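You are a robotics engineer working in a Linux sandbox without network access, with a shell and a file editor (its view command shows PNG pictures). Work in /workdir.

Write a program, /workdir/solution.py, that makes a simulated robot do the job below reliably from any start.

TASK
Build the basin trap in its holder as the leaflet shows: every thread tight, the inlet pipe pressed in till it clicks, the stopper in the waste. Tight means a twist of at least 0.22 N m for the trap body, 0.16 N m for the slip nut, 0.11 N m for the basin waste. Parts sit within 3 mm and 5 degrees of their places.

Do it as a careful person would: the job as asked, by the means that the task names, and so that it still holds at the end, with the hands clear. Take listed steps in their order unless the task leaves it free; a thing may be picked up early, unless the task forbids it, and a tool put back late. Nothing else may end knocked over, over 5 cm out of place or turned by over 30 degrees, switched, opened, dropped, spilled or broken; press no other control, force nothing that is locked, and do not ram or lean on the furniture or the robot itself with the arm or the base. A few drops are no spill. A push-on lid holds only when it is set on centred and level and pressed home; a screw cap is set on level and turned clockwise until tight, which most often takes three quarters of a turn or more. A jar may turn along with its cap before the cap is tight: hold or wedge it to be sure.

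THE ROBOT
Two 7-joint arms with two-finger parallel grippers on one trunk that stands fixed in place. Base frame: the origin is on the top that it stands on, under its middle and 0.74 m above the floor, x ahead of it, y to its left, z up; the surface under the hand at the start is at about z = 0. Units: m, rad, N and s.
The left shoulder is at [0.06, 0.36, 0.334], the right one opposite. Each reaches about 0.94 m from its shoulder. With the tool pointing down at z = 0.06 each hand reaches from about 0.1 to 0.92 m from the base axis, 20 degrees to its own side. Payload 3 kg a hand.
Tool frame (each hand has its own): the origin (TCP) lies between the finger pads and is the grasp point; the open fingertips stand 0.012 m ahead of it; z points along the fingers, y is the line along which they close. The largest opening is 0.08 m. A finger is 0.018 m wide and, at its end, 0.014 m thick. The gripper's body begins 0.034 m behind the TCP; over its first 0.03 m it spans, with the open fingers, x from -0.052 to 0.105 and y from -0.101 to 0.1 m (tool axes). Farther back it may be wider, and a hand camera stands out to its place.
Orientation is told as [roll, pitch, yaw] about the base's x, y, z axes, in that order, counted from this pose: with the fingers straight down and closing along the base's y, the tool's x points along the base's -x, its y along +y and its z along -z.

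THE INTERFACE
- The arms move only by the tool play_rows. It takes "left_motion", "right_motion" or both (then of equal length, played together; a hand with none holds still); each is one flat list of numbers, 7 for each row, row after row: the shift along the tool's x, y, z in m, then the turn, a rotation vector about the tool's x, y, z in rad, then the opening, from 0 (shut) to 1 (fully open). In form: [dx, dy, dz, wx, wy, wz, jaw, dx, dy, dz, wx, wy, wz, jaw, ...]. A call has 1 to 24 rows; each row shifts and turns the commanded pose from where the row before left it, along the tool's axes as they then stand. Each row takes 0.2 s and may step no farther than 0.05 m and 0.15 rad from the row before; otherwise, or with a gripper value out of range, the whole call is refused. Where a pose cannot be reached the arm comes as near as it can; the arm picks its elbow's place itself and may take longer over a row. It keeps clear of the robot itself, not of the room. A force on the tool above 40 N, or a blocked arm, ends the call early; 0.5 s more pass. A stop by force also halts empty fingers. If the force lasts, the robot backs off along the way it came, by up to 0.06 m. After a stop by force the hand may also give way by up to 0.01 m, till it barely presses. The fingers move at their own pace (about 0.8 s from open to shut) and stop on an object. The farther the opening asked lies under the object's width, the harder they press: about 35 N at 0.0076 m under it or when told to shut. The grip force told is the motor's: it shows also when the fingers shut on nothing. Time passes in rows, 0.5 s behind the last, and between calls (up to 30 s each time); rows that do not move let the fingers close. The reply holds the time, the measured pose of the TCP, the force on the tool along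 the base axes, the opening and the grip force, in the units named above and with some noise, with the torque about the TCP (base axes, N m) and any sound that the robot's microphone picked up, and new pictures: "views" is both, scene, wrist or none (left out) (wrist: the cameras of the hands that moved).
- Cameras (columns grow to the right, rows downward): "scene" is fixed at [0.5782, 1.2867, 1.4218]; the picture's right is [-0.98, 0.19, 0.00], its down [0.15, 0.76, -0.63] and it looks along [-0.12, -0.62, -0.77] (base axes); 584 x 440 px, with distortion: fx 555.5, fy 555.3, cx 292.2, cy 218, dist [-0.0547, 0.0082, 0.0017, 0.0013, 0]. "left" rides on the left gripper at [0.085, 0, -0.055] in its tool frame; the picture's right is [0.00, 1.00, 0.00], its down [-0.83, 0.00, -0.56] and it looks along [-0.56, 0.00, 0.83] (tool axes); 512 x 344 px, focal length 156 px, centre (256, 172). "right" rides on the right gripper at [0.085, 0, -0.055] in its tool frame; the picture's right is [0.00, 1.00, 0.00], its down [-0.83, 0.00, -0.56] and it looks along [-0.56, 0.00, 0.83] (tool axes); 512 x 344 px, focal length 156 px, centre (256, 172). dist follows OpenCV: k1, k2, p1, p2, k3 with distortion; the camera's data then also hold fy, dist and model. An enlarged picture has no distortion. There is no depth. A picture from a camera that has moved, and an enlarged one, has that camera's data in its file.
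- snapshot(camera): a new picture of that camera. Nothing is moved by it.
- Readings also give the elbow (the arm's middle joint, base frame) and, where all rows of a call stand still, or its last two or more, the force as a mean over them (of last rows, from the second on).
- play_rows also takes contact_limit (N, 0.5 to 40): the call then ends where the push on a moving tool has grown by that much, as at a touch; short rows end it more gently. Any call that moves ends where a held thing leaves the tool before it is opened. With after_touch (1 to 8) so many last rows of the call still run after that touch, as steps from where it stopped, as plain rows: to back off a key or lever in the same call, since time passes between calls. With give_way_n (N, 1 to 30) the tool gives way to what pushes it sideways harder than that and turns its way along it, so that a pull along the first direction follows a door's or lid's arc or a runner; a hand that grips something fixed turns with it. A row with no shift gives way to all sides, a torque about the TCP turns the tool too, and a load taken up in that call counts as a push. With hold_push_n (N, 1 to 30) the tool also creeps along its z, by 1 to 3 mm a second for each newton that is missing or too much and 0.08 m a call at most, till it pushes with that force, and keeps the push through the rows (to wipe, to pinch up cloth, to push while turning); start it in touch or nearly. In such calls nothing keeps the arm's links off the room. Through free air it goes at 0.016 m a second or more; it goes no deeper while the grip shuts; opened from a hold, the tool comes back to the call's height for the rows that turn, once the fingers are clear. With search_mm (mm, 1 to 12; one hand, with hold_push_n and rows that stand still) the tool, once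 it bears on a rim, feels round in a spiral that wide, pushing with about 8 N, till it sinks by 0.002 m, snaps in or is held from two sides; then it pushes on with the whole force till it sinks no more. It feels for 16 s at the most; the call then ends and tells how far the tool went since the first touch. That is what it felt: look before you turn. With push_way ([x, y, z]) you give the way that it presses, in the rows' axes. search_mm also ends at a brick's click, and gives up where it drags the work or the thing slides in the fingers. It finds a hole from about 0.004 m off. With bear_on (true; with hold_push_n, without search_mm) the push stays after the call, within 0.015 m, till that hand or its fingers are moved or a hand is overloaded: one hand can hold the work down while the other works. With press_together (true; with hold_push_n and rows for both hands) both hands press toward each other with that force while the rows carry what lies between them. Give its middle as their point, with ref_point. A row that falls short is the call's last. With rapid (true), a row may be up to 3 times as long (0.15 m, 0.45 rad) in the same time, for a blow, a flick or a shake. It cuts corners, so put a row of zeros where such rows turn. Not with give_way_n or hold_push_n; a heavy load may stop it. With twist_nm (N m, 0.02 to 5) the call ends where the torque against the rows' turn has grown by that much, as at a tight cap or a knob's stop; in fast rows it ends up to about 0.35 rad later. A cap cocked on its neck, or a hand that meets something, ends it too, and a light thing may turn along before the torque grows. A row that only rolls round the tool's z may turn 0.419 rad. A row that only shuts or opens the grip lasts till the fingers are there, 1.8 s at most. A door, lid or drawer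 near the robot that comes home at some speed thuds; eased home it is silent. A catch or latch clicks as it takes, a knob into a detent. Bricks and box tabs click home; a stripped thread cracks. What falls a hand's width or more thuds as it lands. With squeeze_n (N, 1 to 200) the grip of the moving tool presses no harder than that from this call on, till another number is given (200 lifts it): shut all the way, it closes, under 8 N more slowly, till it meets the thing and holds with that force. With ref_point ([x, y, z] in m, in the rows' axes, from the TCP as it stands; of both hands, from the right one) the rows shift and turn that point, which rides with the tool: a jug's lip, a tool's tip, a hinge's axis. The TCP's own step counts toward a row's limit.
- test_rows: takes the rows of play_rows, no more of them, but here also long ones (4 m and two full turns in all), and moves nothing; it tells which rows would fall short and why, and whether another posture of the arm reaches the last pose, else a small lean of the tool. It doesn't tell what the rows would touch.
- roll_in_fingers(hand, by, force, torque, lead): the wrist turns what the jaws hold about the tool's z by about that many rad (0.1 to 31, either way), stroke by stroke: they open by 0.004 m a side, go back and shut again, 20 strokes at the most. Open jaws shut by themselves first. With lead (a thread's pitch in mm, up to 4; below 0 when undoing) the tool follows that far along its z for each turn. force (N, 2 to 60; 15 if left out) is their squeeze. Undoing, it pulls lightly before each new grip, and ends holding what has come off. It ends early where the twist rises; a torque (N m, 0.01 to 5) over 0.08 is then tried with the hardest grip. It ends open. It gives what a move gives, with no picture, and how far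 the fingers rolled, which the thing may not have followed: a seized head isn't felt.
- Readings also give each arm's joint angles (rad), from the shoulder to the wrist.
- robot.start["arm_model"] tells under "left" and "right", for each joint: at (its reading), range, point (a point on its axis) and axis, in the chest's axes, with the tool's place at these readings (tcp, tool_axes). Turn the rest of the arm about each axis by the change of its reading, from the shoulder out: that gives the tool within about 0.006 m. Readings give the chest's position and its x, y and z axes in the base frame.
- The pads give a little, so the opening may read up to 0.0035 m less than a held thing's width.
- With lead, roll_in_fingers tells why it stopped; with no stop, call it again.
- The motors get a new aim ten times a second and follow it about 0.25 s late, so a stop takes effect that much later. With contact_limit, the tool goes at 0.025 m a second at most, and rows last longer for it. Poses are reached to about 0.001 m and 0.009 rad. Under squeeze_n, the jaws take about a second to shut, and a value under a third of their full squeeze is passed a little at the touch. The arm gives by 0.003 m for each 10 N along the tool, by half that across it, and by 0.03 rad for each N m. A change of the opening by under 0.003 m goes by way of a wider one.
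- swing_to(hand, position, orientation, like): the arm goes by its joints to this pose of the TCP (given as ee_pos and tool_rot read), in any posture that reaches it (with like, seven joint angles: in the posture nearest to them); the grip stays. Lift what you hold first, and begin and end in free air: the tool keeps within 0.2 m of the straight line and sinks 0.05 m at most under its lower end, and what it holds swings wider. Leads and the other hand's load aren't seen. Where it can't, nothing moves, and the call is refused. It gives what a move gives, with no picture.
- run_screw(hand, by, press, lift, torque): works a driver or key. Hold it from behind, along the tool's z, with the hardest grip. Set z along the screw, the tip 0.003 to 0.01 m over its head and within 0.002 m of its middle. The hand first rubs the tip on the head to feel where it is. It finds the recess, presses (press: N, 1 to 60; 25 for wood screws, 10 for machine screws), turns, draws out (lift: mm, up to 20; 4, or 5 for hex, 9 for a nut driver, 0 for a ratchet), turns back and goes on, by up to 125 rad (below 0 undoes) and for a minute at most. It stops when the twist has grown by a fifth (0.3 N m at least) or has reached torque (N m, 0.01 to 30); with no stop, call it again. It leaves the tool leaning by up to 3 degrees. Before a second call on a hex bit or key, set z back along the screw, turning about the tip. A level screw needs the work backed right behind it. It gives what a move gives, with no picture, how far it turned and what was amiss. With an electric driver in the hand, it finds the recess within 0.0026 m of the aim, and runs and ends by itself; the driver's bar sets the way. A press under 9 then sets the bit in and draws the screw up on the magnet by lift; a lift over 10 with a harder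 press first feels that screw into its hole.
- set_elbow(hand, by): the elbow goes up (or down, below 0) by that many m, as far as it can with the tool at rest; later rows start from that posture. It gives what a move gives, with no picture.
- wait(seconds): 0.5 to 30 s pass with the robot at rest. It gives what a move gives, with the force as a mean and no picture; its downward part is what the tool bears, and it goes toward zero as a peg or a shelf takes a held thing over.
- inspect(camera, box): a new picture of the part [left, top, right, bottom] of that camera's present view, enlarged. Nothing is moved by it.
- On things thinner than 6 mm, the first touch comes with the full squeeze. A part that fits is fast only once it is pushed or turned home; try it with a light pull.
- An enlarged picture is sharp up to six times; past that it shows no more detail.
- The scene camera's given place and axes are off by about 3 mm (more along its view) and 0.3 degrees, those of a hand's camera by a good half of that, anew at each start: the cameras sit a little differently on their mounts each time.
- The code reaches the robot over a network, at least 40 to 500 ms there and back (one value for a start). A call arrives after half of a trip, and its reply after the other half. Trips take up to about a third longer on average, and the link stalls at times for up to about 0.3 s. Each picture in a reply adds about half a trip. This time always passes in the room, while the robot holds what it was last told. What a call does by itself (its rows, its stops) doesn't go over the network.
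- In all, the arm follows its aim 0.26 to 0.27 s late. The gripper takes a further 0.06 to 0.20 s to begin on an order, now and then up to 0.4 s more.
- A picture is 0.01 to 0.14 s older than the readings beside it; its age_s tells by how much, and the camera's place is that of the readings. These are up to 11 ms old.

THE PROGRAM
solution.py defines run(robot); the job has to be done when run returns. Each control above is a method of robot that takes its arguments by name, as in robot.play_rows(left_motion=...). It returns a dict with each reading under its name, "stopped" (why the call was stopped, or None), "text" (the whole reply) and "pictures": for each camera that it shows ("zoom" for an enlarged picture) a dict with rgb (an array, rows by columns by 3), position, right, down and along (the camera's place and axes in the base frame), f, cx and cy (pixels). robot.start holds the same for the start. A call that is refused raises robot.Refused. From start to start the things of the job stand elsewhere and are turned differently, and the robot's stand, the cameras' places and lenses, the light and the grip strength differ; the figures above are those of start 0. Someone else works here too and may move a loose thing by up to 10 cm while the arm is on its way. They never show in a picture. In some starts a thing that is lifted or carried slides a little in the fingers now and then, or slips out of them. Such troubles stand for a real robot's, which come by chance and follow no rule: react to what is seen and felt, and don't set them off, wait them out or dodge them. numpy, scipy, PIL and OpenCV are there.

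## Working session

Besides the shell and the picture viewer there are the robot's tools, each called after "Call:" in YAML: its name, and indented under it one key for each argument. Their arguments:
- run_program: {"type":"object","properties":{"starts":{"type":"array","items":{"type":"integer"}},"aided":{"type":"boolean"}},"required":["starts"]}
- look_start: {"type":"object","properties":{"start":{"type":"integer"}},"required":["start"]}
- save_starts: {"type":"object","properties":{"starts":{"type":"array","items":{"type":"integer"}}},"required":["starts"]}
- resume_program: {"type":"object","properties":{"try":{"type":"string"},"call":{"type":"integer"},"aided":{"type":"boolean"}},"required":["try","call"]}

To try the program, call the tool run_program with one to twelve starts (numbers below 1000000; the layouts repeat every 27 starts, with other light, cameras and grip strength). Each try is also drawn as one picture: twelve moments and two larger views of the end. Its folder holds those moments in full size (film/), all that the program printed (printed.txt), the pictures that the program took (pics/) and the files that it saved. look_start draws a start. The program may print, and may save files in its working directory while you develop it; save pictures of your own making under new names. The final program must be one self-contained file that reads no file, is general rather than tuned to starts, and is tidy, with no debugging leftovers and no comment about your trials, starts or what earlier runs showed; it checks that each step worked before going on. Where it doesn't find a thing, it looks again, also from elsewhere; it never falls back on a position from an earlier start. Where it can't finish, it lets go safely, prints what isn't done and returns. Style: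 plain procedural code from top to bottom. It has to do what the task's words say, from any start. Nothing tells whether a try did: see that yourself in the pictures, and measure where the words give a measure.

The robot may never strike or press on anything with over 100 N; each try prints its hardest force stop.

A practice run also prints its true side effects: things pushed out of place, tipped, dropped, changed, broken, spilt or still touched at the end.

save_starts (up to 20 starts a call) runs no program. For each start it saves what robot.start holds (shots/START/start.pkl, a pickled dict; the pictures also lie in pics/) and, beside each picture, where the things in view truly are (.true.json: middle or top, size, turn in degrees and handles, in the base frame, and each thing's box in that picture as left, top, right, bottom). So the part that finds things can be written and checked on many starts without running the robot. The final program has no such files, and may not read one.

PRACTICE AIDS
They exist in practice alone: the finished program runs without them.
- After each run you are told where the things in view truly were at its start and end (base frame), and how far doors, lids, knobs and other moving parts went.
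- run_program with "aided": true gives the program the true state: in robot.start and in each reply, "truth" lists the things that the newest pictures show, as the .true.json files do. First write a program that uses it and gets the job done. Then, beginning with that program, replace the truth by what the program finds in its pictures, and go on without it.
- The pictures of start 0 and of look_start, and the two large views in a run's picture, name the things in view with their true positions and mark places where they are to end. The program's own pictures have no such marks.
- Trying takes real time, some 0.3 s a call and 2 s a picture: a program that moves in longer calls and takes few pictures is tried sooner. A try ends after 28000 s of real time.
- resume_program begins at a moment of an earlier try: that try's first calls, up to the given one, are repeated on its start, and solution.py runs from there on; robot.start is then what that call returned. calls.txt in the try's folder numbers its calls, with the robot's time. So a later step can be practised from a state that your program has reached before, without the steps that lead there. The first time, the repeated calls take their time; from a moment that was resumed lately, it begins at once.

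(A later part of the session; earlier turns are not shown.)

```bash
cd /workdir; ls; cmp solution.py tmp/final_048.py && echo same; wc -l src/*.py; cat runs/052_start1019/log.txt | cut -c1-260 | head -150
```

```text
contact.py
dev.py
devlib.py
ex1.py
ex2.py
ex3.py
ex4.py
ex5.py
exhead.py
exp_drop.py
harness.py
mk.sh
mock.py
mont.py
pics
rep.sh
runs
shots
solution.py
src
start0
sub.py
tmp
vw.py
same
    27 src/00_head.py
    85 src/10_parts.py
   184 src/20_kin.py
   162 src/30_move.py
    98 src/40_see.py
   312 src/45_fit.py
   233 src/47_find.py
   253 src/50_plan.py
   225 src/60_look.py
   434 src/70_work.py
  2013 total
1 t=1.9 play_rows l  x6 d=[   0.     0.  -129.6] w=0.00 jaw=0.080 -> [0.491  0.458  0.4399] op=0.0802 F=[0.5, 0.0, -0.3]   
2 t=5.1 play_rows l  x12 d=[ 25.5 -67.9 -10.1] w=1.57 jaw=0.080 -> [0.4187 0.4204 0.4498] op=0.0802 F=[0.0, 0.4, 0.4]   
3 t=8.3 play_rows r  x12 d=[274.9  -5.6 -10.1] w=-1.57 jaw=0.080 -> [ 0.3602 -0.1603  0.4489] op=0.0801 F=[-0.6, -0.1, -0.3]   
4 t=-1.0 snapshot l   pic#1   
5 t=-1.0 inspect l {'box': [86, 0, 266, 121]}  pic#2   
6 t=-1.0 inspect l {'box': [246, 0, 426, 121]}  pic#3   
7 t=-1.0 inspect l {'box': [86, 105, 266, 226]}  pic#4   
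8 t=-1.0 inspect l {'box': [246, 105, 426, 226]}  pic#5   
9 t=-1.0 snapshot r   pic#6   
10 t=-1.0 inspect r {'box': [86, 0, 266, 121]}  pic#7   
11 t=-1.0 inspect r {'box': [246, 0, 426, 121]}  pic#8   
12 t=-1.0 inspect r {'box': [86, 105, 266, 226]}  pic#9   
13 t=-1.0 inspect r {'box': [246, 105, 426, 226]}  pic#10   
   furniture True [0.3464 0.1496 0.8018] [0.3789 0.3562 1.2991] [[ 0.7186 -0.6954 -0.      0.6364]
 [ 0.6954  0.7186  0.      0.9945]
 [-0.7186  0.6954  0.      0.2654]
 [-0.6954 -0.7186  0.      0.2842]] {'left': array([0.8141, 0.9127, 1.0671], dtype=float32), 'right': array([0.7123, 0.8322, 1.0119], dtype=float32)}
   turn trap body q=0.75 yaw=47.2 true 43.0
   found trap cup [0.4601 0.0515 0.    ] err_mm=[0.1 1.5 0. ]
   found hair catcher [0.6915 0.3428 0.    ] err_mm=[-2.5 -0.2  0. ]
   found cup seal [0.397  0.4234 0.018 ] err_mm=[-2.   0.4  0. ]
   found trap body [0.5755 0.2107 0.    ] err_mm=[0.4 2.9 0. ]
   found dip pipe [0.14   0.0122 0.    ] err_mm=[1.  0.2 0. ]
   found neck seal [0.3767 0.3517 0.018 ] err_mm=[-2.3  0.7  0. ]
   found slip nut [ 0.1631 -0.158   0.    ] err_mm=[1.1 2.  0. ]
   found inlet pipe [0.2638 0.1169 0.    ] err_mm=[0.8 0.9 0. ]
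   found waste washer [0.3584 0.2846 0.018 ] err_mm=[-1.6  1.6  0. ]
   found basin waste [ 0.2839 -0.0398  0.    ] err_mm=[-1.1  3.2  0. ]
   found waste stopper [0.2773 0.229  0.    ] err_mm=[ 1.3 -1.   0. ]
14 t=20.2 swing_to r   -> [ 0.3583 -0.287   0.5148] op=0.0801 F=[-0.1, -0.3, -0.9]   
15 t=22.0 swing_to r   -> [ 0.2987 -0.3843  0.5703] op=0.0801 F=[-0.1, 0.6, 0.1]   
16 t=23.3 wait r {'seconds': 0.5}  -> [ 0.2988 -0.3843  0.5703] op=0.0801 F=[0.9, 0.7, -0.6]   
17 t=24.9 swing_to l   -> [0.4714 0.305  0.3165] op=0.0802 F=[-0.3, 0.4, 0.9]   
18 t=26.4 swing_to l   -> [0.4393 0.2045 0.182 ] op=0.0802 F=[0.6, -0.5, 0.3]   
19 t=28.0 swing_to l   -> [0.3459 0.1497 0.0719] op=0.0802 F=[-0.5, 0.2, 0.4]   
20 t=29.3 wait r {'seconds': 0.5}  -> [ 0.2987 -0.3844  0.5703] op=0.0801 F=[-0.7, -0.2, 0.1]   
21 t=-1.0 inspect l {'box': [168, 98, 343, 215]}  pic#11   
22 t=32.4 swing_to l   -> [0.3461 0.1495 0.0715] op=0.0802 F=[1.0, -0.8, 0.5]   
23 t=33.7 wait r {'seconds': 0.5}  -> [ 0.2988 -0.3843  0.5703] op=0.0801 F=[-0.7, 0.2, -0.2]   
24 t=-1.0 inspect l {'box': [168, 98, 343, 215]}  pic#12   
25 t=37.2 swing_to l   -> [0.5476 0.1092 0.2449] op=0.0802 F=[0.1, 0.0, -0.3]   
26 t=39.3 swing_to l   -> [0.4521 0.1153 0.1457] op=0.0802 F=[-0.3, 0.1, -0.3]   
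27 t=41.4 swing_to l   -> [0.3465 0.1496 0.0719] op=0.0802 F=[0.2, 0.1, 0.8]   
28 t=42.7 wait r {'seconds': 0.5}  -> [ 0.2988 -0.3843  0.5703] op=0.0801 F=[0.4, -0.1, 0.5]   
29 t=-1.0 inspect l {'box': [168, 98, 343, 215]}  pic#13   
   fit holder q=0.89 foot [0.346 0.148 0.   ] moved [-0.3 -1.6  0. ] tilt=0.000  [ 0.6  1.6 -3.5  0.1  0.2 -0.3]
30 t=45.3 swing_to l   -> [0.5095 0.2365 0.1844] op=0.0802 F=[-0.2, 1.0, 0.4]   
31 t=47.1 swing_to l   -> [0.5745 0.4121 0.3461] op=0.0802 F=[1.2, -0.9, 0.8]   
32 t=48.4 wait r {'seconds': 0.5}  -> [ 0.2988 -0.3842  0.5703] op=0.0801 F=[-0.5, -0.2, 0.5]   
33 t=50.3 swing_to r   -> [ 0.4112 -0.2488  0.4789] op=0.0801 F=[-0.4, -0.2, -0.7]   
34 t=52.9 swing_to r   -> [ 0.4733 -0.035   0.2962] op=0.0801 F=[0.2, -0.1, -0.1]   
35 t=54.8 swing_to r   -> [0.3465 0.147  0.072 ] op=0.0801 F=[1.1, 0.1, 0.1]   
36 t=56.1 wait r {'seconds': 0.5}  -> [0.3465 0.1469 0.072 ] op=0.0801 F=[0.5, 0.6, 0.1]   
37 t=-1.0 inspect r {'box': [167, 100, 341, 216]}  pic#14   
38 t=60.0 swing_to r   -> [0.346  0.148  0.0717] op=0.0801 F=[0.1, -0.3, 0.3]   
39 t=61.3 wait r {'seconds': 0.5}  -> [0.346  0.148  0.0717] op=0.0801 F=[-0.5, 0.1, 0.1]   
40 t=-1.0 inspect r {'box': [167, 99, 342, 216]}  pic#15   
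41 t=64.1 swing_to r   -> [0.3102 0.1815 0.1413] op=0.0801 F=[-0.5, 0.5, -0.2]   
42 t=66.6 swing_to r   -> [0.2677 0.2033 0.2117] op=0.0801 F=[-0.7, 0.1, -0.5]   
43 t=68.9 swing_to r   -> [0.346  0.1482 0.072 ] op=0.0801 F=[-0.2, 0.1, -0.4]   
44 t=70.2 wait r {'seconds': 0.5}  -> [0.346  0.1482 0.0719] op=0.0801 F=[0.8, -0.1, -0.1]   
45 t=-1.0 inspect r {'box': [167, 98, 342, 216]}  pic#16   
   fit holder q=0.81 foot [0.3461 0.1492 0.    ] moved [0.  1.2 0. ] tilt=0.000  [-0.2 -0.1 -3.1  0.2  0.7  0.6]
== build_in trap cup
   grasp trap cup right cost=0.74 angles [ 0.      0.     -0.2618] q [ 0.8   0.59 -0.    2.1   0.    0.45  1.06]
46 t=72.9 swing_to r   -> [0.5063 0.1083 0.2124] op=0.0801 F=[-0.3, -0.8, -0.1]   
47 t=74.7 swing_to r   -> [0.4598 0.0513 0.1014] op=0.0801 F=[-0.6, 0.2, -0.3]   
48 t=76.0 wait r {'seconds': 0.5}  -> [0.46   0.0515 0.1018] op=0.0801 F=[-0.4, -0.5, -0.7]   
49 t=77.2 play_rows r  x2 d=[0. 0. 0.] w=0.00 jaw=0.080 -> [0.46   0.0515 0.1018] op=0.0801 F=[0.4, 0.9, 0.0]   
50 t=-1.0 inspect r {'box': [185, 122, 324, 216]}  pic#17   
   fit trap cup q=0.92 foot [0.4595 0.0503 0.    ] moved [ 0.2 -0.3  0. ] tilt=0.000 err_mm=[-0.5  0.3  0. ] 
51 t=80.2 play_rows r {'contact_limit': 6} x2 d=[ 0.1 -1.4 45.8] w=0.00 jaw=0.080 -> [0.4593 0.0504 0.0561] op=0.0801 F=[0.8, 0.7, -0.1]   
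52 t=81.5 play_rows r {'contact_limit': 6} x1 d=[-0.2  0.  13.1] w=0.00 jaw=0.080 -> [0.4599 0.0498 0.0431] op=0.0801 F=[0.3, 0.1, -0.3]   
53 t=82.6 play_rows r {'contact_limit': 6} x1 d=[0.6 0.3 7.1] w=-0.00 jaw=0.080 -> [0.4586 0.0507 0.036 ] op=0.0801 F=[-0.3, -0.3, 0.6]   
54 t=84.7 play_rows r {'squeeze_n': 30} x2 d=[0. 0. 0.] w=0.00 jaw=0.000 -> [0.4588 0.0497 0.0361] op=0.0572 F=[0.2, 0.3, 0.0]   
55 t=86.2 play_rows r  x3 d=[ -0.2   0.9 -75.7] w=0.00 jaw=0.000 -> [0.4609 0.051  0.1108] op=0.0572 F=[0.1, 0.1, -0.3]   
== put_on right trap cup
56 t=-1.0 inspect r {'box': [139, 142, 373, 299]}  pic#18   
   fit trap cup q=0.68 foot [0.4615 0.0516 0.0754] moved [-0.   0.   0.7] tilt=0.006 err_mm=[-0.5  0.6  0.4] 
   turn trap cup q=0.62 yaw=20.9 true -159.0
57 t=88.1 swing_to r   -> [0.3456 0.1485 0.0794] op=0.0573 F=[-0.1, -0.5, -0.2]   
58 t=89.4 wait r {'seconds': 0.5}  -> [0.3463 0.1497 0.0856] op=0.0000 F=[-0.8, -1.2, 11.9]   
PRINT Trying again: the trap cup slipped from the fingers
59 t=91.9 play_rows r  x2 d=[0. 0. 0.] w=0.00 jaw=0.080 -> [0.3463 0.15   0.0857] op=0.0799 F=[0.9, 0.3, 0.3]   
60 t=92.9 play_rows r  x1 d=[ -0.    0.  -16.3] w=0.00 jaw=0.080 -> [0.3458 0.1483 0.0963] op=0.0799 F=[0.5, -0.4, 1.1]   
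   SHORT 0.0060 0.002 [ 1.06  0.47  0.    2.1  -0.    0.58  0.9 ] right joints allow a turn about the tool's z of: [1.745, -5.236]
== secure right trap cup
61 t=93.9 play_rows r  x1 d=[-0.  -0.  -5.7] w=0.00 jaw=0.080 -> [0.3456 0.1485 0.1016] op=0.0799 F=[0.4, 0.1, -0.4]   
62 t=-1.0 inspect r {'box': [179, 126, 331, 228]}  pic#19   
   fit trap cup q=0.47 foot [0.341  0.1469 0.0109] moved [-3.1 -3.3  4.4] tilt=0.297 err_mm=[-3.  -1.1 15.9] 
   on_trap trap cup 0.009508646926044162
63 t=96.7 swing_to r   -> [0.3405 0.1475 0.1029] op=0.0799 F=[0.4, -0.2, -1.0]   
64 t=98.0 wait r {'seconds': 0.5}  -> [0.3408 0.1474 0.1029] op=0.0799 F=[-0.9, -0.1, -0.2]   
65 t=99.2 play_rows r  x2 d=[0. 0. 0.] w=0.00 jaw=0.080 -> [0.3408 0.1474 0.1029] op=0.0799 F=[1.1, 0.1, -0.5]   
66 t=-1.0 inspect r {'box': [179, 126, 328, 226]}  pic#20   
   fit trap cup q=0.45 foot [0.3375 0.1434 0.0177] moved [-1.4 -4.  11.7] tilt=0.305 err_mm=[-6.5 -4.6 22.7] 
   on_trap trap cup 0.016604170697038234
67 t=103.0 play_rows r {'contact_limit': 6} x2 d=[14.8 -0.1 30.9] w=-0.00 jaw=0.080 -> [0.3263 0.1427 0.0715] op=0.0799 F=[0.3, 0.4, -0.3]   
68 t=104.3 play_rows r {'contact_limit': 6} x1 d=[-0.4  0.8 12.5] w=-0.00 jaw=0.080 -> [0.3261 0.1439 0.0596] op=0.0799 F=[-0.6, -0.1, -0.1]   
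69 t=105.3 play_rows r {'contact_limit': 6} x1 d=[-0.4 -0.5  7.6] w=0.01 jaw=0.080 -> [0.3271 0.1439 0.0521] op=0.0799 F=[-0.3, -0.8, 0.7]   
70 t=107.2 play_rows r {'squeeze_n': 30} x2 d=[0. 0. 0.] w=0.00 jaw=0.000 -> [0.327  0.1438 0.0521] op=0.0566 F=[0.8, -0.1, -0.6]   
71 t=108.8 play_rows r {'contact_limit': 2} x4 d=[ 0. -0. -8.] w=0.00 jaw=0.000 -> [0.3269 0.1437 0.0597] op=0.0566 F=[-0.2, -0.1, -0.4]   
PRINT Trying again: the trap cup is not home
72 t=109.8 play_rows r  x1 d=[  0.1  -0.  -28.7] w=0.00 jaw=0.000 -> [0.327  0.1431 0.088 ] op=0.0566 F=[-0.1, -0.1, 0.1]   
== put_on right trap cup
73 t=-1.0 inspect r {'box': [126, 150, 382, 322]}  pic#21   
   fit trap cup q=0.32 foot [0.3377 0.1458 0.0539] moved [0.5 0.1 0.3] tilt=0.310 err_mm=[-6.3 -2.2 22.9] 
74 t=112.0 swing_to r   -> [0.3459 0.1491 0.0802] op=0.0566 F=[-0.1, 0.7, -0.5]   
75 t=113.3 wait r {'seconds': 0.5}  -> [0.3462 0.149  0.0804] op=0.0566 F=[0.2, -0.2, 0.0]   
76 t=-1.0 inspect r {'box': [150, 165, 359, 306]}  pic#22   
   fit trap cup q=0.33 foot [0.3463 0.1487 0.0442] moved [ 0.1 -0.1 -0.2] tilt=0.008 err_mm=[-13.7  -0.3  25.2] 
77 t=115.5 play_rows r {'contact_limit': 6} x1 d=[-3.8  0.2 12.4] w=0.00 jaw=0.000 -> [0.3463 0.1489 0.068 ] op=0.0566 F=[-0.6, 0.3, -0.2]   
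78 t=116.8 play_rows r {'contact_limit': 6} x1 d=[-2.1  0.2  7.3] w=0.00 jaw=0.000 -> [0.346  0.1488 0.0677] op=0.0566 F=[-0.2, -1.6, 0.4] STOP stopped in row 1 (right hand): the force on the tool changed by as much as was asked; the commanded pose now lies on
79 t=118.0 play_rows r {'contact_limit': 5} x4 d=[-5.7 -0.1 17.8] w=0.00 jaw=0.000 -> [0.3462 0.1488 0.0678] op=0.0566 F=[-0.3, -0.2, 1.4] STOP stopped in row 2 (right hand): the force on the tool changed by as much as was asked; the commanded pose now lies on
80 t=120.0 play_rows r {'hold_push_n': 4} x6 d=[0. 0. 0.] w=0.00 jaw=0.000 -> [0.3459 0.1488 0.0675] op=0.0566 F=[-1.4, -1.0, 2.6]   
81 t=130.4 play_rows r {'hold_push_n': 8, 'search_mm': 3} x6 d=[0. 0. 0.] w=0.00 jaw=0.000 -> [0.3372 0.1457 0.0607] op=0.0566 F=[-0.4, -0.1, 1.5] STOP stopped in row 6 (right hand): it sank and bears again, or is held from two sides; the commanded pose is now
   TEXT right joints allow a turn about the tool's z of: [1.571, -5.236] | the right tool went since the first touch: [-0.0085, -0.0032, -0.0067] | stopped in row 6 (right hand): it sank and bears again, or is held from two sides; the commanded pose is now the
82 t=131.6 play_rows r {'contact_limit': 5} x3 d=[-3.3 -0.1 11.2] w=0.00 jaw=0.000 -> [0.3372 0.1456 0.0607] op=0.0566 F=[-0.4, -0.3, 1.0] STOP stopped in row 2 (right hand): the force on the tool changed by as much as was asked; the commanded pose now lies on
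83 t=133.6 play_rows r {'hold_push_n': 4} x6 d=[0. 0. 0.] w=0.00 jaw=0.000 -> [0.3369 0.1457 0.0603] op=0.0566 F=[-1.6, -3.1, 4.8]   
84 t=139.5 play_rows r {'hold_push_n': 8, 'search_mm': 3} x6 d=[0. 0. 0.] w=0.00 jaw=0.000 -> [0.3299 0.145  0.0543] op=0.0566 F=[0.0, -0.3, 1.5] STOP stopped in row 6 (right hand): it sank and bears again, or is held from two sides; the commanded pose is now 
   TEXT right joints allow a turn about the tool's z of: [1.571, -5.061] | the right tool went since the first touch: [-0.007, -0.0007, -0.0059] | stopped in row 6 (right hand): it sank and bears again, or is held from two sides; the commanded pose is now the 
85 t=140.7 play_rows r {'contact_limit': 5} x2 d=[-1.5 -0.   5.1] w=0.00 jaw=0.000 -> [0.33   0.1448 0.0543] op=0.0566 F=[-0.3, 0.0, 0.5] STOP stopped in row 2 (right hand): the force on the tool changed by as much as was asked; the commanded pose now lies on 
86 t=142.7 play_rows r {'hold_push_n': 4} x6 d=[0. 0. 0.] w=0.00 jaw=0.000 -> [0.3298 0.145  0.054 ] op=0.0566 F=[-1.7, -0.7, 2.9]   
PRINT Trying again: the trap cup does not go in
87 t=143.9 play_rows r  x2 d=[  9.8   0.2 -33. ] w=0.00 jaw=0.000 -> [0.33   0.1448 0.0872] op=0.0566 F=[-0.4, -0.1, -0.8]   
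== put_on right trap cup
88 t=-1.0 inspect r {'box': [126, 150, 382, 322]}  pic#23   
   fit trap cup q=0.51 foot [0.33   0.1462 0.0393] moved [ -0.4   1.2 -11.9] tilt=0.030 err_mm=[-16.    0.2  10.3] 
   turn trap cup q=0.12 yaw=19.0 true 109.0
89 t=146.2 swing_to r   -> [0.3474 0.1489 0.0926] op=0.0566 F=[-0.3, -0.5, -0.4]   
90 t=147.5 wait r {'seconds': 0.5}  -> [0.3475 0.1489 0.0927] op=0.0566 F=[0.2, -1.3, -0.6]   
91 t=-1.0 inspect r {'box': [165, 162, 348, 285]}  pic#24   
   fit trap cup q=0.41 foot [0.3463 0.1496 0.0451] moved [0.3 0.2 0.3] tilt=0.013 err_mm=[-14.7  -7.4  11.1] 
92 t=149.7 play_rows r {'contact_limit': 6} x1 d=[-4.3 -0.1 12.6] w=-0.00 jaw=0.000 -> [0.3477 0.1495 0.0787] op=0.0566 F=[-0.4, 0.4, -0.6]   
93 t=150.8 play_rows r {'contact_limit': 6} x1 d=[-1.8 -0.5  6.1] w=-0.00 jaw=0.000 -> [0.3477 0.1479 0.0729] op=0.0566 F=[0.6, 0.7, -1.5]   
94 t=152.0 play_rows r  x2 d=[-0.4  0.5  0.2] w=0.00 jaw=0.000 -> [0.3474 0.1491 0.0726] op=0.0566 F=[-0.2, 0.9, -1.3]   
95 t=153.6 play_rows r {'contact_limit': 5} x3 d=[-3.6  0.  11.1] w=0.00 jaw=0.000 -> [0.3479 0.1495 0.0644] op=0.0566 F=[-0.2, -0.1, 0.6] STOP stopped in row 3 (right hand): the force on the tool changed by as much as was asked; the commanded pose now lies on
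96 t=155.5 play_rows r {'hold_push_n': 4} x6 d=[0. 0. 0.] w=0.00 jaw=0.000 -> [0.3477 0.1491 0.0633] op=0.0566 F=[-1.2, -0.3, 4.0]   
97 t=156.5 play_rows r {'contact_limit': 5} x1 d=[-0.7 -0.   2.3] w=0.00 jaw=0.000 -> [0.3483 0.1486 0.061 ] op=0.0566 F=[0.3, -0.4, 1.4]   
98 t=158.5 play_rows r {'hold_push_n': 4} x6 d=[0. 0. 0.] w=0.00 jaw=0.000 -> [0.3481 0.1483 0.0603] op=0.0566 F=[0.1, -0.7, 3.9]   
99 t=160.5 play_rows r  x2 d=[0. 0. 0.] w=0.00 jaw=0.080 -> [0.3481 0.1482 0.0603] op=0.0798 F=[0.5, 0.3, -0.2]   
== secure right trap cup
100 t=161.7 play_rows r  x2 d=[ 13.6   0.  -41.9] w=0.00 jaw=0.080 -> [0.3478 0.1486 0.103 ] op=0.0798 F=[0.2, 0.1, -0.1]   
101 t=-1.0 inspect r {'box': [185, 149, 326, 245]}  pic#25   
   fit trap cup q=0.29 foot [0.3473 0.1469 0.0177] moved [ 0.   0.  -0.8] tilt=0.006 err_mm=[-2.7 -2.1 19.7] 
   on_trap trap cup None
102 t=165.6 play_rows r  x7 d=[0. 0. 0.] w=-0.86 jaw=0.080 -> [0.3485 0.1487 0.103 ] op=0.0798 F=[0.3, 0.0, 0.0]   
103 t=-1.0 inspect r {'box': [184, 150, 328, 247]}  pic#26   
   fit trap cup q=0.27 foot [0.3488 0.1474 0.0187] moved [0.1 0.1 0.7] tilt=0.004 err_mm=[-1.2 -1.6 20.7] 
   on_trap trap cup None
```

```bash
cd /workdir; cat src/70_work.py
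```

```text
# ---------------------------------------------------------------- the steps

def holds(hand):
    """Whether the shut fingers have something between them."""
    return S['jaw'][hand] == 0 and S['now'][hand + '_opening'] > 0.005


def grips_rightly(hand, name):
    return abs(S['now'][hand + '_opening'] - STEPS[name]['width']) < 0.004


def check_grip(hand):
    if not holds(hand):
        raise Missing('the %s slipped from the fingers' % S['held'])
    if S['ready'] and not grips_rightly(hand, S['held']):
        S['ready'] = False
        raise Trouble('the %s has slid in the fingers' % S['held'])


def take_hold(hand, name, ready=True):
    """Note how a part that has just been gripped sits in the fingers, and whether it can go on the trap like that."""
    (tcp, tool), thing, part = pose(hand), S['things'][name], PARTS[name]
    foot, axes = tool.T @ (thing['foot'] - tcp), tool.T @ thing['axes']
    squared = turned(np.cross(axes[:, 2], unit(axes[:, 2] * [1, 0, 1])))
    foot, axes = squared @ foot, squared @ axes
    if name in SOFT_SEALS:
        axes = np.column_stack([np.cross([0, 1, 0], axes[:, 2]), [0, SQUASHED, 0], axes[:, 2]])
    S['held'], S['hold'], S['ready'] = name, (foot, axes), ready
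    S['fallen'].discard(name)
    heights = np.linspace(min(part['height'] / 2, 0.6 * part['radius']), part['height'], 4)
    balls = [(height * UP, part['radius']) for height in heights]
    balls += [(np.array([0.04, 0, OUTLET_HEIGHT]), 0.025)] * (name == 'trap body')
    S['load'][hand] = [[*(foot + axes @ middle), radius] for middle, radius in balls]


def let_go(hand, opening):
    S['held'], S['load'][hand] = None, ()
    set_opening(hand, opening)


def rise_to(hand, height):
    if pose(hand)[0][2] < height:
        shift(hand, (height - pose(hand)[0][2]) * UP)


def hover(hand):
    """Bring the empty hand above the trap."""
    above = np.append(S['holder'][:2], trap_top() + 0.04)
    if np.linalg.norm((pose(hand)[0] - above)[:2]) > 0.06:
        go_to_start(nearest_plan(plan_column(hand, above, 0, tool_axes(YAWS), FULL_OPENING), 'the trap'))
    rise_to(hand, above[2])


def pick_up(name):
    """Take a part from the table and lift it; look for it anew if it is no longer where it was."""
    for _ in range(7):
        if name not in S['things']:
            search(name, S['last seen'].get(name))
        if name not in S['things']:
            raise Trouble('the %s is nowhere to be seen' % name)
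        thing, S['last seen'][name] = S['things'][name], S['things'][name]['foot']
        plan, planned = plan_grasp(name), dict(thing)
        S['hand'] = hand = plan['hand']
        go_to_start(plan)
        set_opening(hand, plan['opening'])
        if not measure_on_table(hand, name):
            del S['things'][name]
            continue
        moved, turn = thing['foot'] - planned['foot'], thing['axes'].T @ planned['axes']
        if turn[2, 2] < 0.8:
            bar(planned['foot'] + plan['offset'], plan['axes'])
        if (np.linalg.norm(moved) > 0.008 or turn[2, 2] < 0.99 or stands_level(name) != plan['level']
                or name == 'trap body' and plan['level'] and turn[0, 0] < 0.8):
            continue
        place, above = thing['foot'] + plan['offset'], pose(hand)[0] + moved
        if approach(hand, place, plan['axes'], plan['way']) or np.linalg.norm(pose(hand)[0] - place) < 0.003:
            set_opening(hand, 0, squeeze_n=STEPS[name]['squeeze'])
            if holds(hand) and (plan['aside'] or grips_rightly(hand, name)):
                take_hold(hand, name, not plan['aside'])
                glide(hand, above + 0.01 * UP)
                return check_grip(hand)
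            set_opening(hand, plan['opening'])
        bar(place, plan['axes'])
        S['fallen'].add(name)
        glide(hand, above)
    raise Trouble('the %s cannot be gripped' % name)


def set_down(hand):
    """Set the held part on a free spot of the table, and draw the open hand up."""
    name, S['ready'] = S['held'], False
    S['fallen'].add(name)
    line_up(hand, True)
    plan = plan_set_down(hand)
    go_to_start(plan)
    check_grip(hand)
    above = pose(hand)[0]
    line_up(hand, True)
    place = plan['foot'] + (0 if plan['gap'] else 0.004) * UP - plan['axes'] @ S['hold'][0]
    if not approach(hand, place, plan['axes']) and pose(hand)[0][2] > place[2] + 0.015:
        bar(place, plan['axes'])
        glide(hand, above)
        raise Trouble('the %s is stopped above the table' % name)
    if not plan['gap']:
        push_down(hand, 2)
    thing = held_pose(hand)
    if plan['tilt'] < PARTS[name]['tipping']:
        thing.update(foot=thing['foot'] * [1, 1, 0], axes=turned(bearing(thing['axes'][:, 0]) * UP))
    let_go(hand, plan['opening'])
    rise_to(hand, above[2])


def line_up(hand, free, also=()):
    """Look at the held part and the other points given; gives the nearest tool axes that set it on, and the view."""
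    name, thing = S['held'], held_pose(hand)
    view = close_up(hand, np.vstack([cage(name, thing['foot'], thing['axes'], 0.006 if len(also) else 0.02), *also]))
    measure_hold(hand, view)
    choices = placing_axes(name, S['hold'], free)
    return choices[np.argmax(choices[:, :, 1] @ pose(hand)[1][:, 1])], view


def bring_over_trap(hand, name):
    """Carry the held part over the trap and line it up; gives the middle of the trap's top and the tool's axes."""
    if name in ('trap cup', 'trap body'):
        line_up(hand, False)
    free = False
    plans = plan_over_trap(hand, name, S['hold'][0], placing_axes(name, S['hold']))
    if not plans and name == 'trap body':
        plans, free = plan_over_trap(hand, name, S['hold'][0], placing_axes(name, S['hold'], free=True)), True
    go_to_start(nearest_plan(plans, 'the trap'))
    for attempt in range(4):
        check_grip(hand)
        axes, view = line_up(hand, free, np.append(S['holder'][:2], trap_top()) + 0.03 * heading(YAWS))
        mouth, seen = measure_mouth(hand, view)
        turn = Rot.from_matrix(axes @ pose(hand)[1].T).magnitude()
        if turn < 0.06 and held_pose(hand)['foot'][2] > trap_top() + 0.012 and (seen or attempt > 1):
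            break
        glide(hand, mouth + 0.025 * UP - axes @ (S['hold'][0] + [0 if seen else 0.025, 0, 0]), axes)
    return mouth, axes


def insert(hand, name):
    """Set the held part down on the trap, feeling round for the way in if it catches."""
    mouth, axes = bring_over_trap(hand, name)
    place, rest, searches = mouth + 0.002 * UP - axes @ S['hold'][0], STEPS[name]['rest'], 0
    if approach(hand, place, axes):
        settle(hand, place, 0.0007)
    for _ in range(10):
        check_grip(hand)
        height = held_pose(hand)['foot'][2]
        if height > rest + 0.005:
            shift(hand, (rest + 0.003 - height) * UP, stride=0.005, contact_limit=5)
        push_down(hand, 10 if name == 'inlet pipe' and height < rest + 0.006 else 4)
        reached = held_pose(hand)['foot'][2]
        if reached < rest + (0.004 if not STEPS[name]['twist'] else 0.0028 if searches else 0.0018):
            return check_grip(hand)
        if height - reached < 0.001:
            if searches == 2:
                break
            push_down(hand, 8, search_mm=3)
            searches += 1
    raise Trouble('the %s does not go in' % name)


def drop_ring(hand, name):
    """Let the held ring go just above the trap, as well centred as the arm can."""
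    mouth, axes = bring_over_trap(hand, name)
    place = mouth - axes @ S['hold'][0]
    place[2] = max(place[2], mouth[2] + finger_depth(axes)) + 0.0012
    if not approach(hand, place, axes, touch=4):
        if pose(hand)[0][2] > place[2] + 0.005:
            raise Trouble('the %s is stopped above the trap' % name)
        place[2] = max(place[2], pose(hand)[0][2] + 0.0015)
    settle(hand, place, 0.0004)
    check_grip(hand)
    let_go(hand, 2 * PARTS[name]['radius'] + 0.004)
    set_opening(hand, wide_opening(name))
    S['things'][name].update(foot=np.append(mouth[:2], STEPS[name]['seat']), axes=np.eye(3))


def seat_ring(hand, name):
    """See that a ring is down; one that hangs on the rim is pressed level and wiped off it with shut fingers.

    A steep one would slide off under the press, so it is first stroked level from its low side.
    """
    height, _, press_at, wipe = RIMS[name]
    rim = np.append(S['things'][name]['foot'][:2], height)
    for attempt in range(5):
        hover(hand)
        glide(hand, np.append(rim[:2], trap_top() + 0.04), tool_axes(tool_angles(pose(hand)[1])[2]))
        hanging = ring_high_side(hand, name, rim, 0.08 - 0.03 * attempt)
        if hanging is None:
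            return
        side, tilt = hanging
        place = rim + press_at * side + (FINGERTIP + 0.009) * UP
        axes, skip = tool_axes(bearing(side) + np.array([0, np.pi])), S['built'] + ['holder', 'outlet']
        plan = nearest_plan(plan_column(hand, place, trap_top() + 0.04 - place[2], axes, 0, skip), 'the rim')
        set_opening(hand, 0, squeeze_n=10)
        go_to_start(plan)
        if tilt > 0.5 and name in SOFT_SEALS:
            stroke = (press_at + 0.02) * side
            shift(hand, -stroke)
            shift(hand, (trap_top() + FINGERTIP + 0.007 - pose(hand)[0][2]) * UP, contact_limit=3)
            shift(hand, stroke, stride=0.004, contact_limit=5)
        approach(hand, place, plan['axes'], touch=3)
        push_down(hand, 2)
        play(hand, [[*(plan['axes'].T @ side * wipe / 10), 0, 0, 0]] * 10, hold_push_n=2)
        hover(hand)
        set_opening(hand, 0.06)
    raise Trouble('the %s hangs on the rim' % name)


def look_at_trap(hand, name):
    """Draw the open hand up and tell how far above its seat a part stands."""
    hover(hand)
    height = measure_on_trap(hand, name)
    if height is None:
        shift(hand, 0 * UP, np.copysign(0.9, wrist_turn(hand)) * UP)
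        height = measure_on_trap(hand, name)
    if height is None:
        raise Missing('the %s is not on the trap' % name)
    return height


def reach_round(hand, name, plan=None):
    """Bring the open fingers down round a part that stands on the trap."""
    thing, grip = S['things'][name], STEPS[name]['grip']
    if plan is None:
        plan = nearest_plan(plan_over_trap(hand, name, grip * UP, tool_axes(YAWS)), 'the trap')
        make_room(hand, plan['track'])
    travel(hand, inverse(hand, np.append(thing['foot'][:2], trap_top() + 0.04), plan['axes'], plan['track'][0])[0][0])
    set_opening(hand, wide_opening(name))
    look_at_trap(hand, name)
    if not approach(hand, thing['foot'] + grip * thing['axes'][:, 2], plan['axes']):
        raise Trouble('the fingers do not get round the ' + name)


def take_off(hand, name):
    """Grip the part that the fingers are round; if a light pull lifts it off the trap, it is held as if picked up."""
    thing = S['things'][name]
    set_opening(hand, 0, squeeze_n=STEPS[name]['squeeze'])
    if holds(hand) and not shift(hand, 0.008 * UP, stride=0.002, contact_limit=2)['stopped']:
        thing['foot'] = pose(hand)[0] - STEPS[name]['grip'] * thing['axes'][:, 2]
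        S['built'].remove(name)
        take_hold(hand, name)


def roll(hand, angle, twist):
    """Turn what the fingers are round, following its thread; gives how far they rolled and what stopped them."""
    reply = call('roll_in_fingers', hand=hand, by=angle, force=25, torque=twist,
                 lead=float(np.sign(angle)) * THREAD_PITCH * 1000)
    S['jaw'][hand] = min(reply[hand + '_opening'] / FULL_OPENING, 1)
    return reply.get('fingers rolled', 0), reply['stopped']


def screw_in(hand, name):
    """Turn a part that stands on its thread till it is tight; one that binds early is taken off to be set on anew."""
    step, rolled, tight = STEPS[name], 0, False
    if not S['held']:
        reach_round(hand, name)
    S['held'], S['load'][hand] = None, ()
    axis, run = pose(hand)[0][:2], 2 * np.pi * (step['rest'] - step['seat']) / THREAD_PITCH
    while not tight and rolled < (run + 1 if name == 'basin waste' else 2 * run):
        angle, stopped = roll(hand, run / 2 if rolled else 1.5, step['twist'])
        rolled, tight = rolled + max(angle, 1), 'torque asked' in str(stopped)
        if stopped and not tight:
            raise Trouble('the %s cannot be turned on: %s' % (name, stopped))
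        if abs(joints(hand)[2]) > 0.5:
            call('set_elbow', hand=hand, by=0.2)
        yaw = tool_angles(pose(hand)[1])[2] + (0 if tight else wrist_turn(hand))
        glide(hand, np.append(axis, pose(hand)[0][2]), tool_axes(yaw))
    set_opening(hand, wide_opening(name))
    if not tight and name == 'basin waste':
        rise_to(hand, trap_top() + 0.04)
        hand, tight = tighten_waste(), True
    if not tight:
        raise Trouble('the %s does not come tight' % name)
    if look_at_trap(hand, name) > (0.0045 if rolled > 0.7 * run and name != 'basin waste' else 0.003):
        reach_round(hand, name)
        roll(hand, -rolled - 3, 1.0)
        take_off(hand, name)
        raise Trouble('the %s does not run down its thread' % name)


def tighten_waste():
    """The inlet pipe would turn along, so one hand holds it from the side while the other tightens the waste."""
    plan = plan_steadying()
    side, hand, helper = plan['side'], plan['turn']['hand'], plan['side']['hand']
    S['hand'], step = hand, STEPS['basin waste']
    go_to_start(side)
    set_opening(helper, side['opening'])
    back, inward = pose(helper)[0], side['axes'][:, 2]
    try:
        if not approach(helper, forward(helper, side['track'][0])[0][0], side['axes'], -inward):
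            raise Trouble('the %s hand does not get round the inlet pipe' % helper)
        set_opening(helper, 0, squeeze_n=30)
        if abs(S['now'][helper + '_opening'] - STEPS['dip pipe']['width']) > 0.004:
            raise Trouble('the %s hand has not got the inlet pipe' % helper)
        reach_round(hand, 'basin waste', plan['turn'])
        for back_stroke in [STROKE / 2] + [STROKE] * 17:
            shift(hand, 0 * UP, back_stroke * UP)
            set_opening(hand, 0, squeeze_n=step['squeeze'])
            stopped = play(hand, [[0, 0, 0, 0, 0, STROKE / 22]] * 22, twist_nm=step['twist'])['stopped']
            set_opening(hand, step['width'] + 0.012)
            if stopped:
                break
    finally:
        set_opening(hand, FULL_OPENING)
        rise_to(hand, trap_top() + 0.04)
        set_opening(helper, side['opening'])
        glide(helper, back)
    if 'torque grew' not in str(stopped):
        raise Trouble('the basin waste does not come tight')
    return hand


def put_on(hand, name):
    """Bring the held part to the trap; the inlet pipe is pressed till it clicks, a threaded part stays in the hand."""
    S['sounds'] = ''
    (drop_ring if name in SEALS else insert)(hand, name)
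    for force in (10, 16, 22):
        if name == 'inlet pipe' and 'snap' not in S['sounds']:
            push_down(hand, force, rows=10)
    if S['held']:
        held_pose(hand)
        if not STEPS[name]['twist'] or pose(hand)[1][2, 2] > -0.999:
            let_go(hand, wide_opening(name))
    S['built'].append(name)


def secure(hand, name):
    """Check a part that is on the trap and do what it still needs; one that is not down is taken off again."""
    step = STEPS[name]
    if name in SEALS:
        return seat_ring(hand, name)
    if not S['held']:
        home = look_at_trap(hand, name) < step['rest'] - step['seat'] + 0.003
        if name == 'inlet pipe':
            home = 'snap' in S['sounds']
        if not home or step['twist'] and name in S['fallen']:
            reach_round(hand, name)
            take_off(hand, name)
            raise Trouble('the %s is not home' % name)
    if step['twist']:
        screw_in(hand, name)


def back_off(name, missing):
    """After a mishap, draw the hand up with what it still holds, and note where the part may be.

    One that was lost over the trap, or last seen there and nowhere since, is looked for on the trap.
    """
    hand, socket = S['hand'], np.append(S['holder'][:2], 0)
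    slipped = S['held'] and (missing or not holds(hand))
    if slipped:
        S['held'], S['last seen'][name] = None, held_pose(hand)['foot'] * [1, 1, 0]
    over_trap = name in S['last seen'] and np.linalg.norm(S['last seen'][name] - socket) < 0.02
    if over_trap and (slipped or name not in S['things']):
        S['things'][name], missing = dict(foot=socket + STEPS[name]['rest'] * UP, axes=np.eye(3)), False
        S['built'].append(name)
        S['fallen'].add(name)
    if not S['held']:
        let_go(hand, max(wide_opening(name), S['now'][hand + '_opening']))
    if np.linalg.norm((pose(hand)[0] - socket)[:2]) < 0.06:
        rise_to(hand, trap_top() + (0.03 + STEPS[name]['grip'] if S['held'] else 0.04))
    if missing and name in S['built']:
        S['built'].remove(name)
        S['last seen'][name] = socket
    if not S['held'] and name not in S['built']:
        S['things'].pop(name, None)
        S['fallen'].add(name)


def build_in(name):
    """Do one step of the leaflet, going on from wherever a mishap leaves it."""
    S['barred'] = []
    for _ in range(12):
        try:
            if name not in S['built']:
                if not S['held']:
                    pick_up(name)
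                if not S['ready']:
                    set_down(S['hand'])
                    continue
                put_on(S['hand'], name)
            secure(S['hand'], name)
            S['things'][name]['foot'][2] = STEPS[name]['seat']
            return
        except Trouble as trouble:
            print('Trying again:', trouble)
            back_off(name, isinstance(trouble, Missing))
    raise Trouble('the %s could not be built in' % name)


def give_up(hand):
    """Let go of a part that is still held: on a free spot, or failing that on whatever lies under it."""
    try:
        set_down(hand)
    except (Trouble, S['robot'].Refused) as trouble:
        print('Letting go where the hand is:', trouble)
        if holds(hand):
            S['held'], height = None, held_pose(hand)['foot'][2]
            shift(hand, -height * UP, contact_limit=4)
        let_go(hand, FULL_OPENING)


def begin(robot):
    S.clear()
    S.update(robot=robot, now=robot.start, sounds='', random=np.random.default_rng(0), hand='right', held=None,
             arm={hand: load_arm(robot.start, hand) for hand in HANDS}, jaw=dict.fromkeys(HANDS, 1.0),
             load=dict.fromkeys(HANDS, ()), lens={}, balance={}, socket={}, solids={}, things={}, built=[],
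             fallen=set(), barred=[], ready=False, holder=None, board=None, table=None)
    S['mount error'], S['last seen'] = dict.fromkeys(HANDS, np.zeros(6)), {}
    for hand in HANDS:
        view, (tcp, axes) = view_of(hand, robot.start['pictures'][hand]), pose(hand)
        S['lens'][hand] = dict(view, place=axes.T @ (view['place'] - tcp), axes=axes.T @ view['axes'])


def run(robot):
    begin(robot)
    to_do = list(STEPS)
    try:
        survey()
        for hand in HANDS:
            calibrate(hand)
        while to_do:
            build_in(to_do[0])
            print('Done:', to_do.pop(0))
    except Exception as trouble:
        print('Stopped: %s. Not done: %s.' % (trouble, ', '.join(to_do)))
        if S['held']:
            give_up(S['hand'])
    rise_to(S['hand'], pose(S['hand'])[0][2] + 0.06)
```

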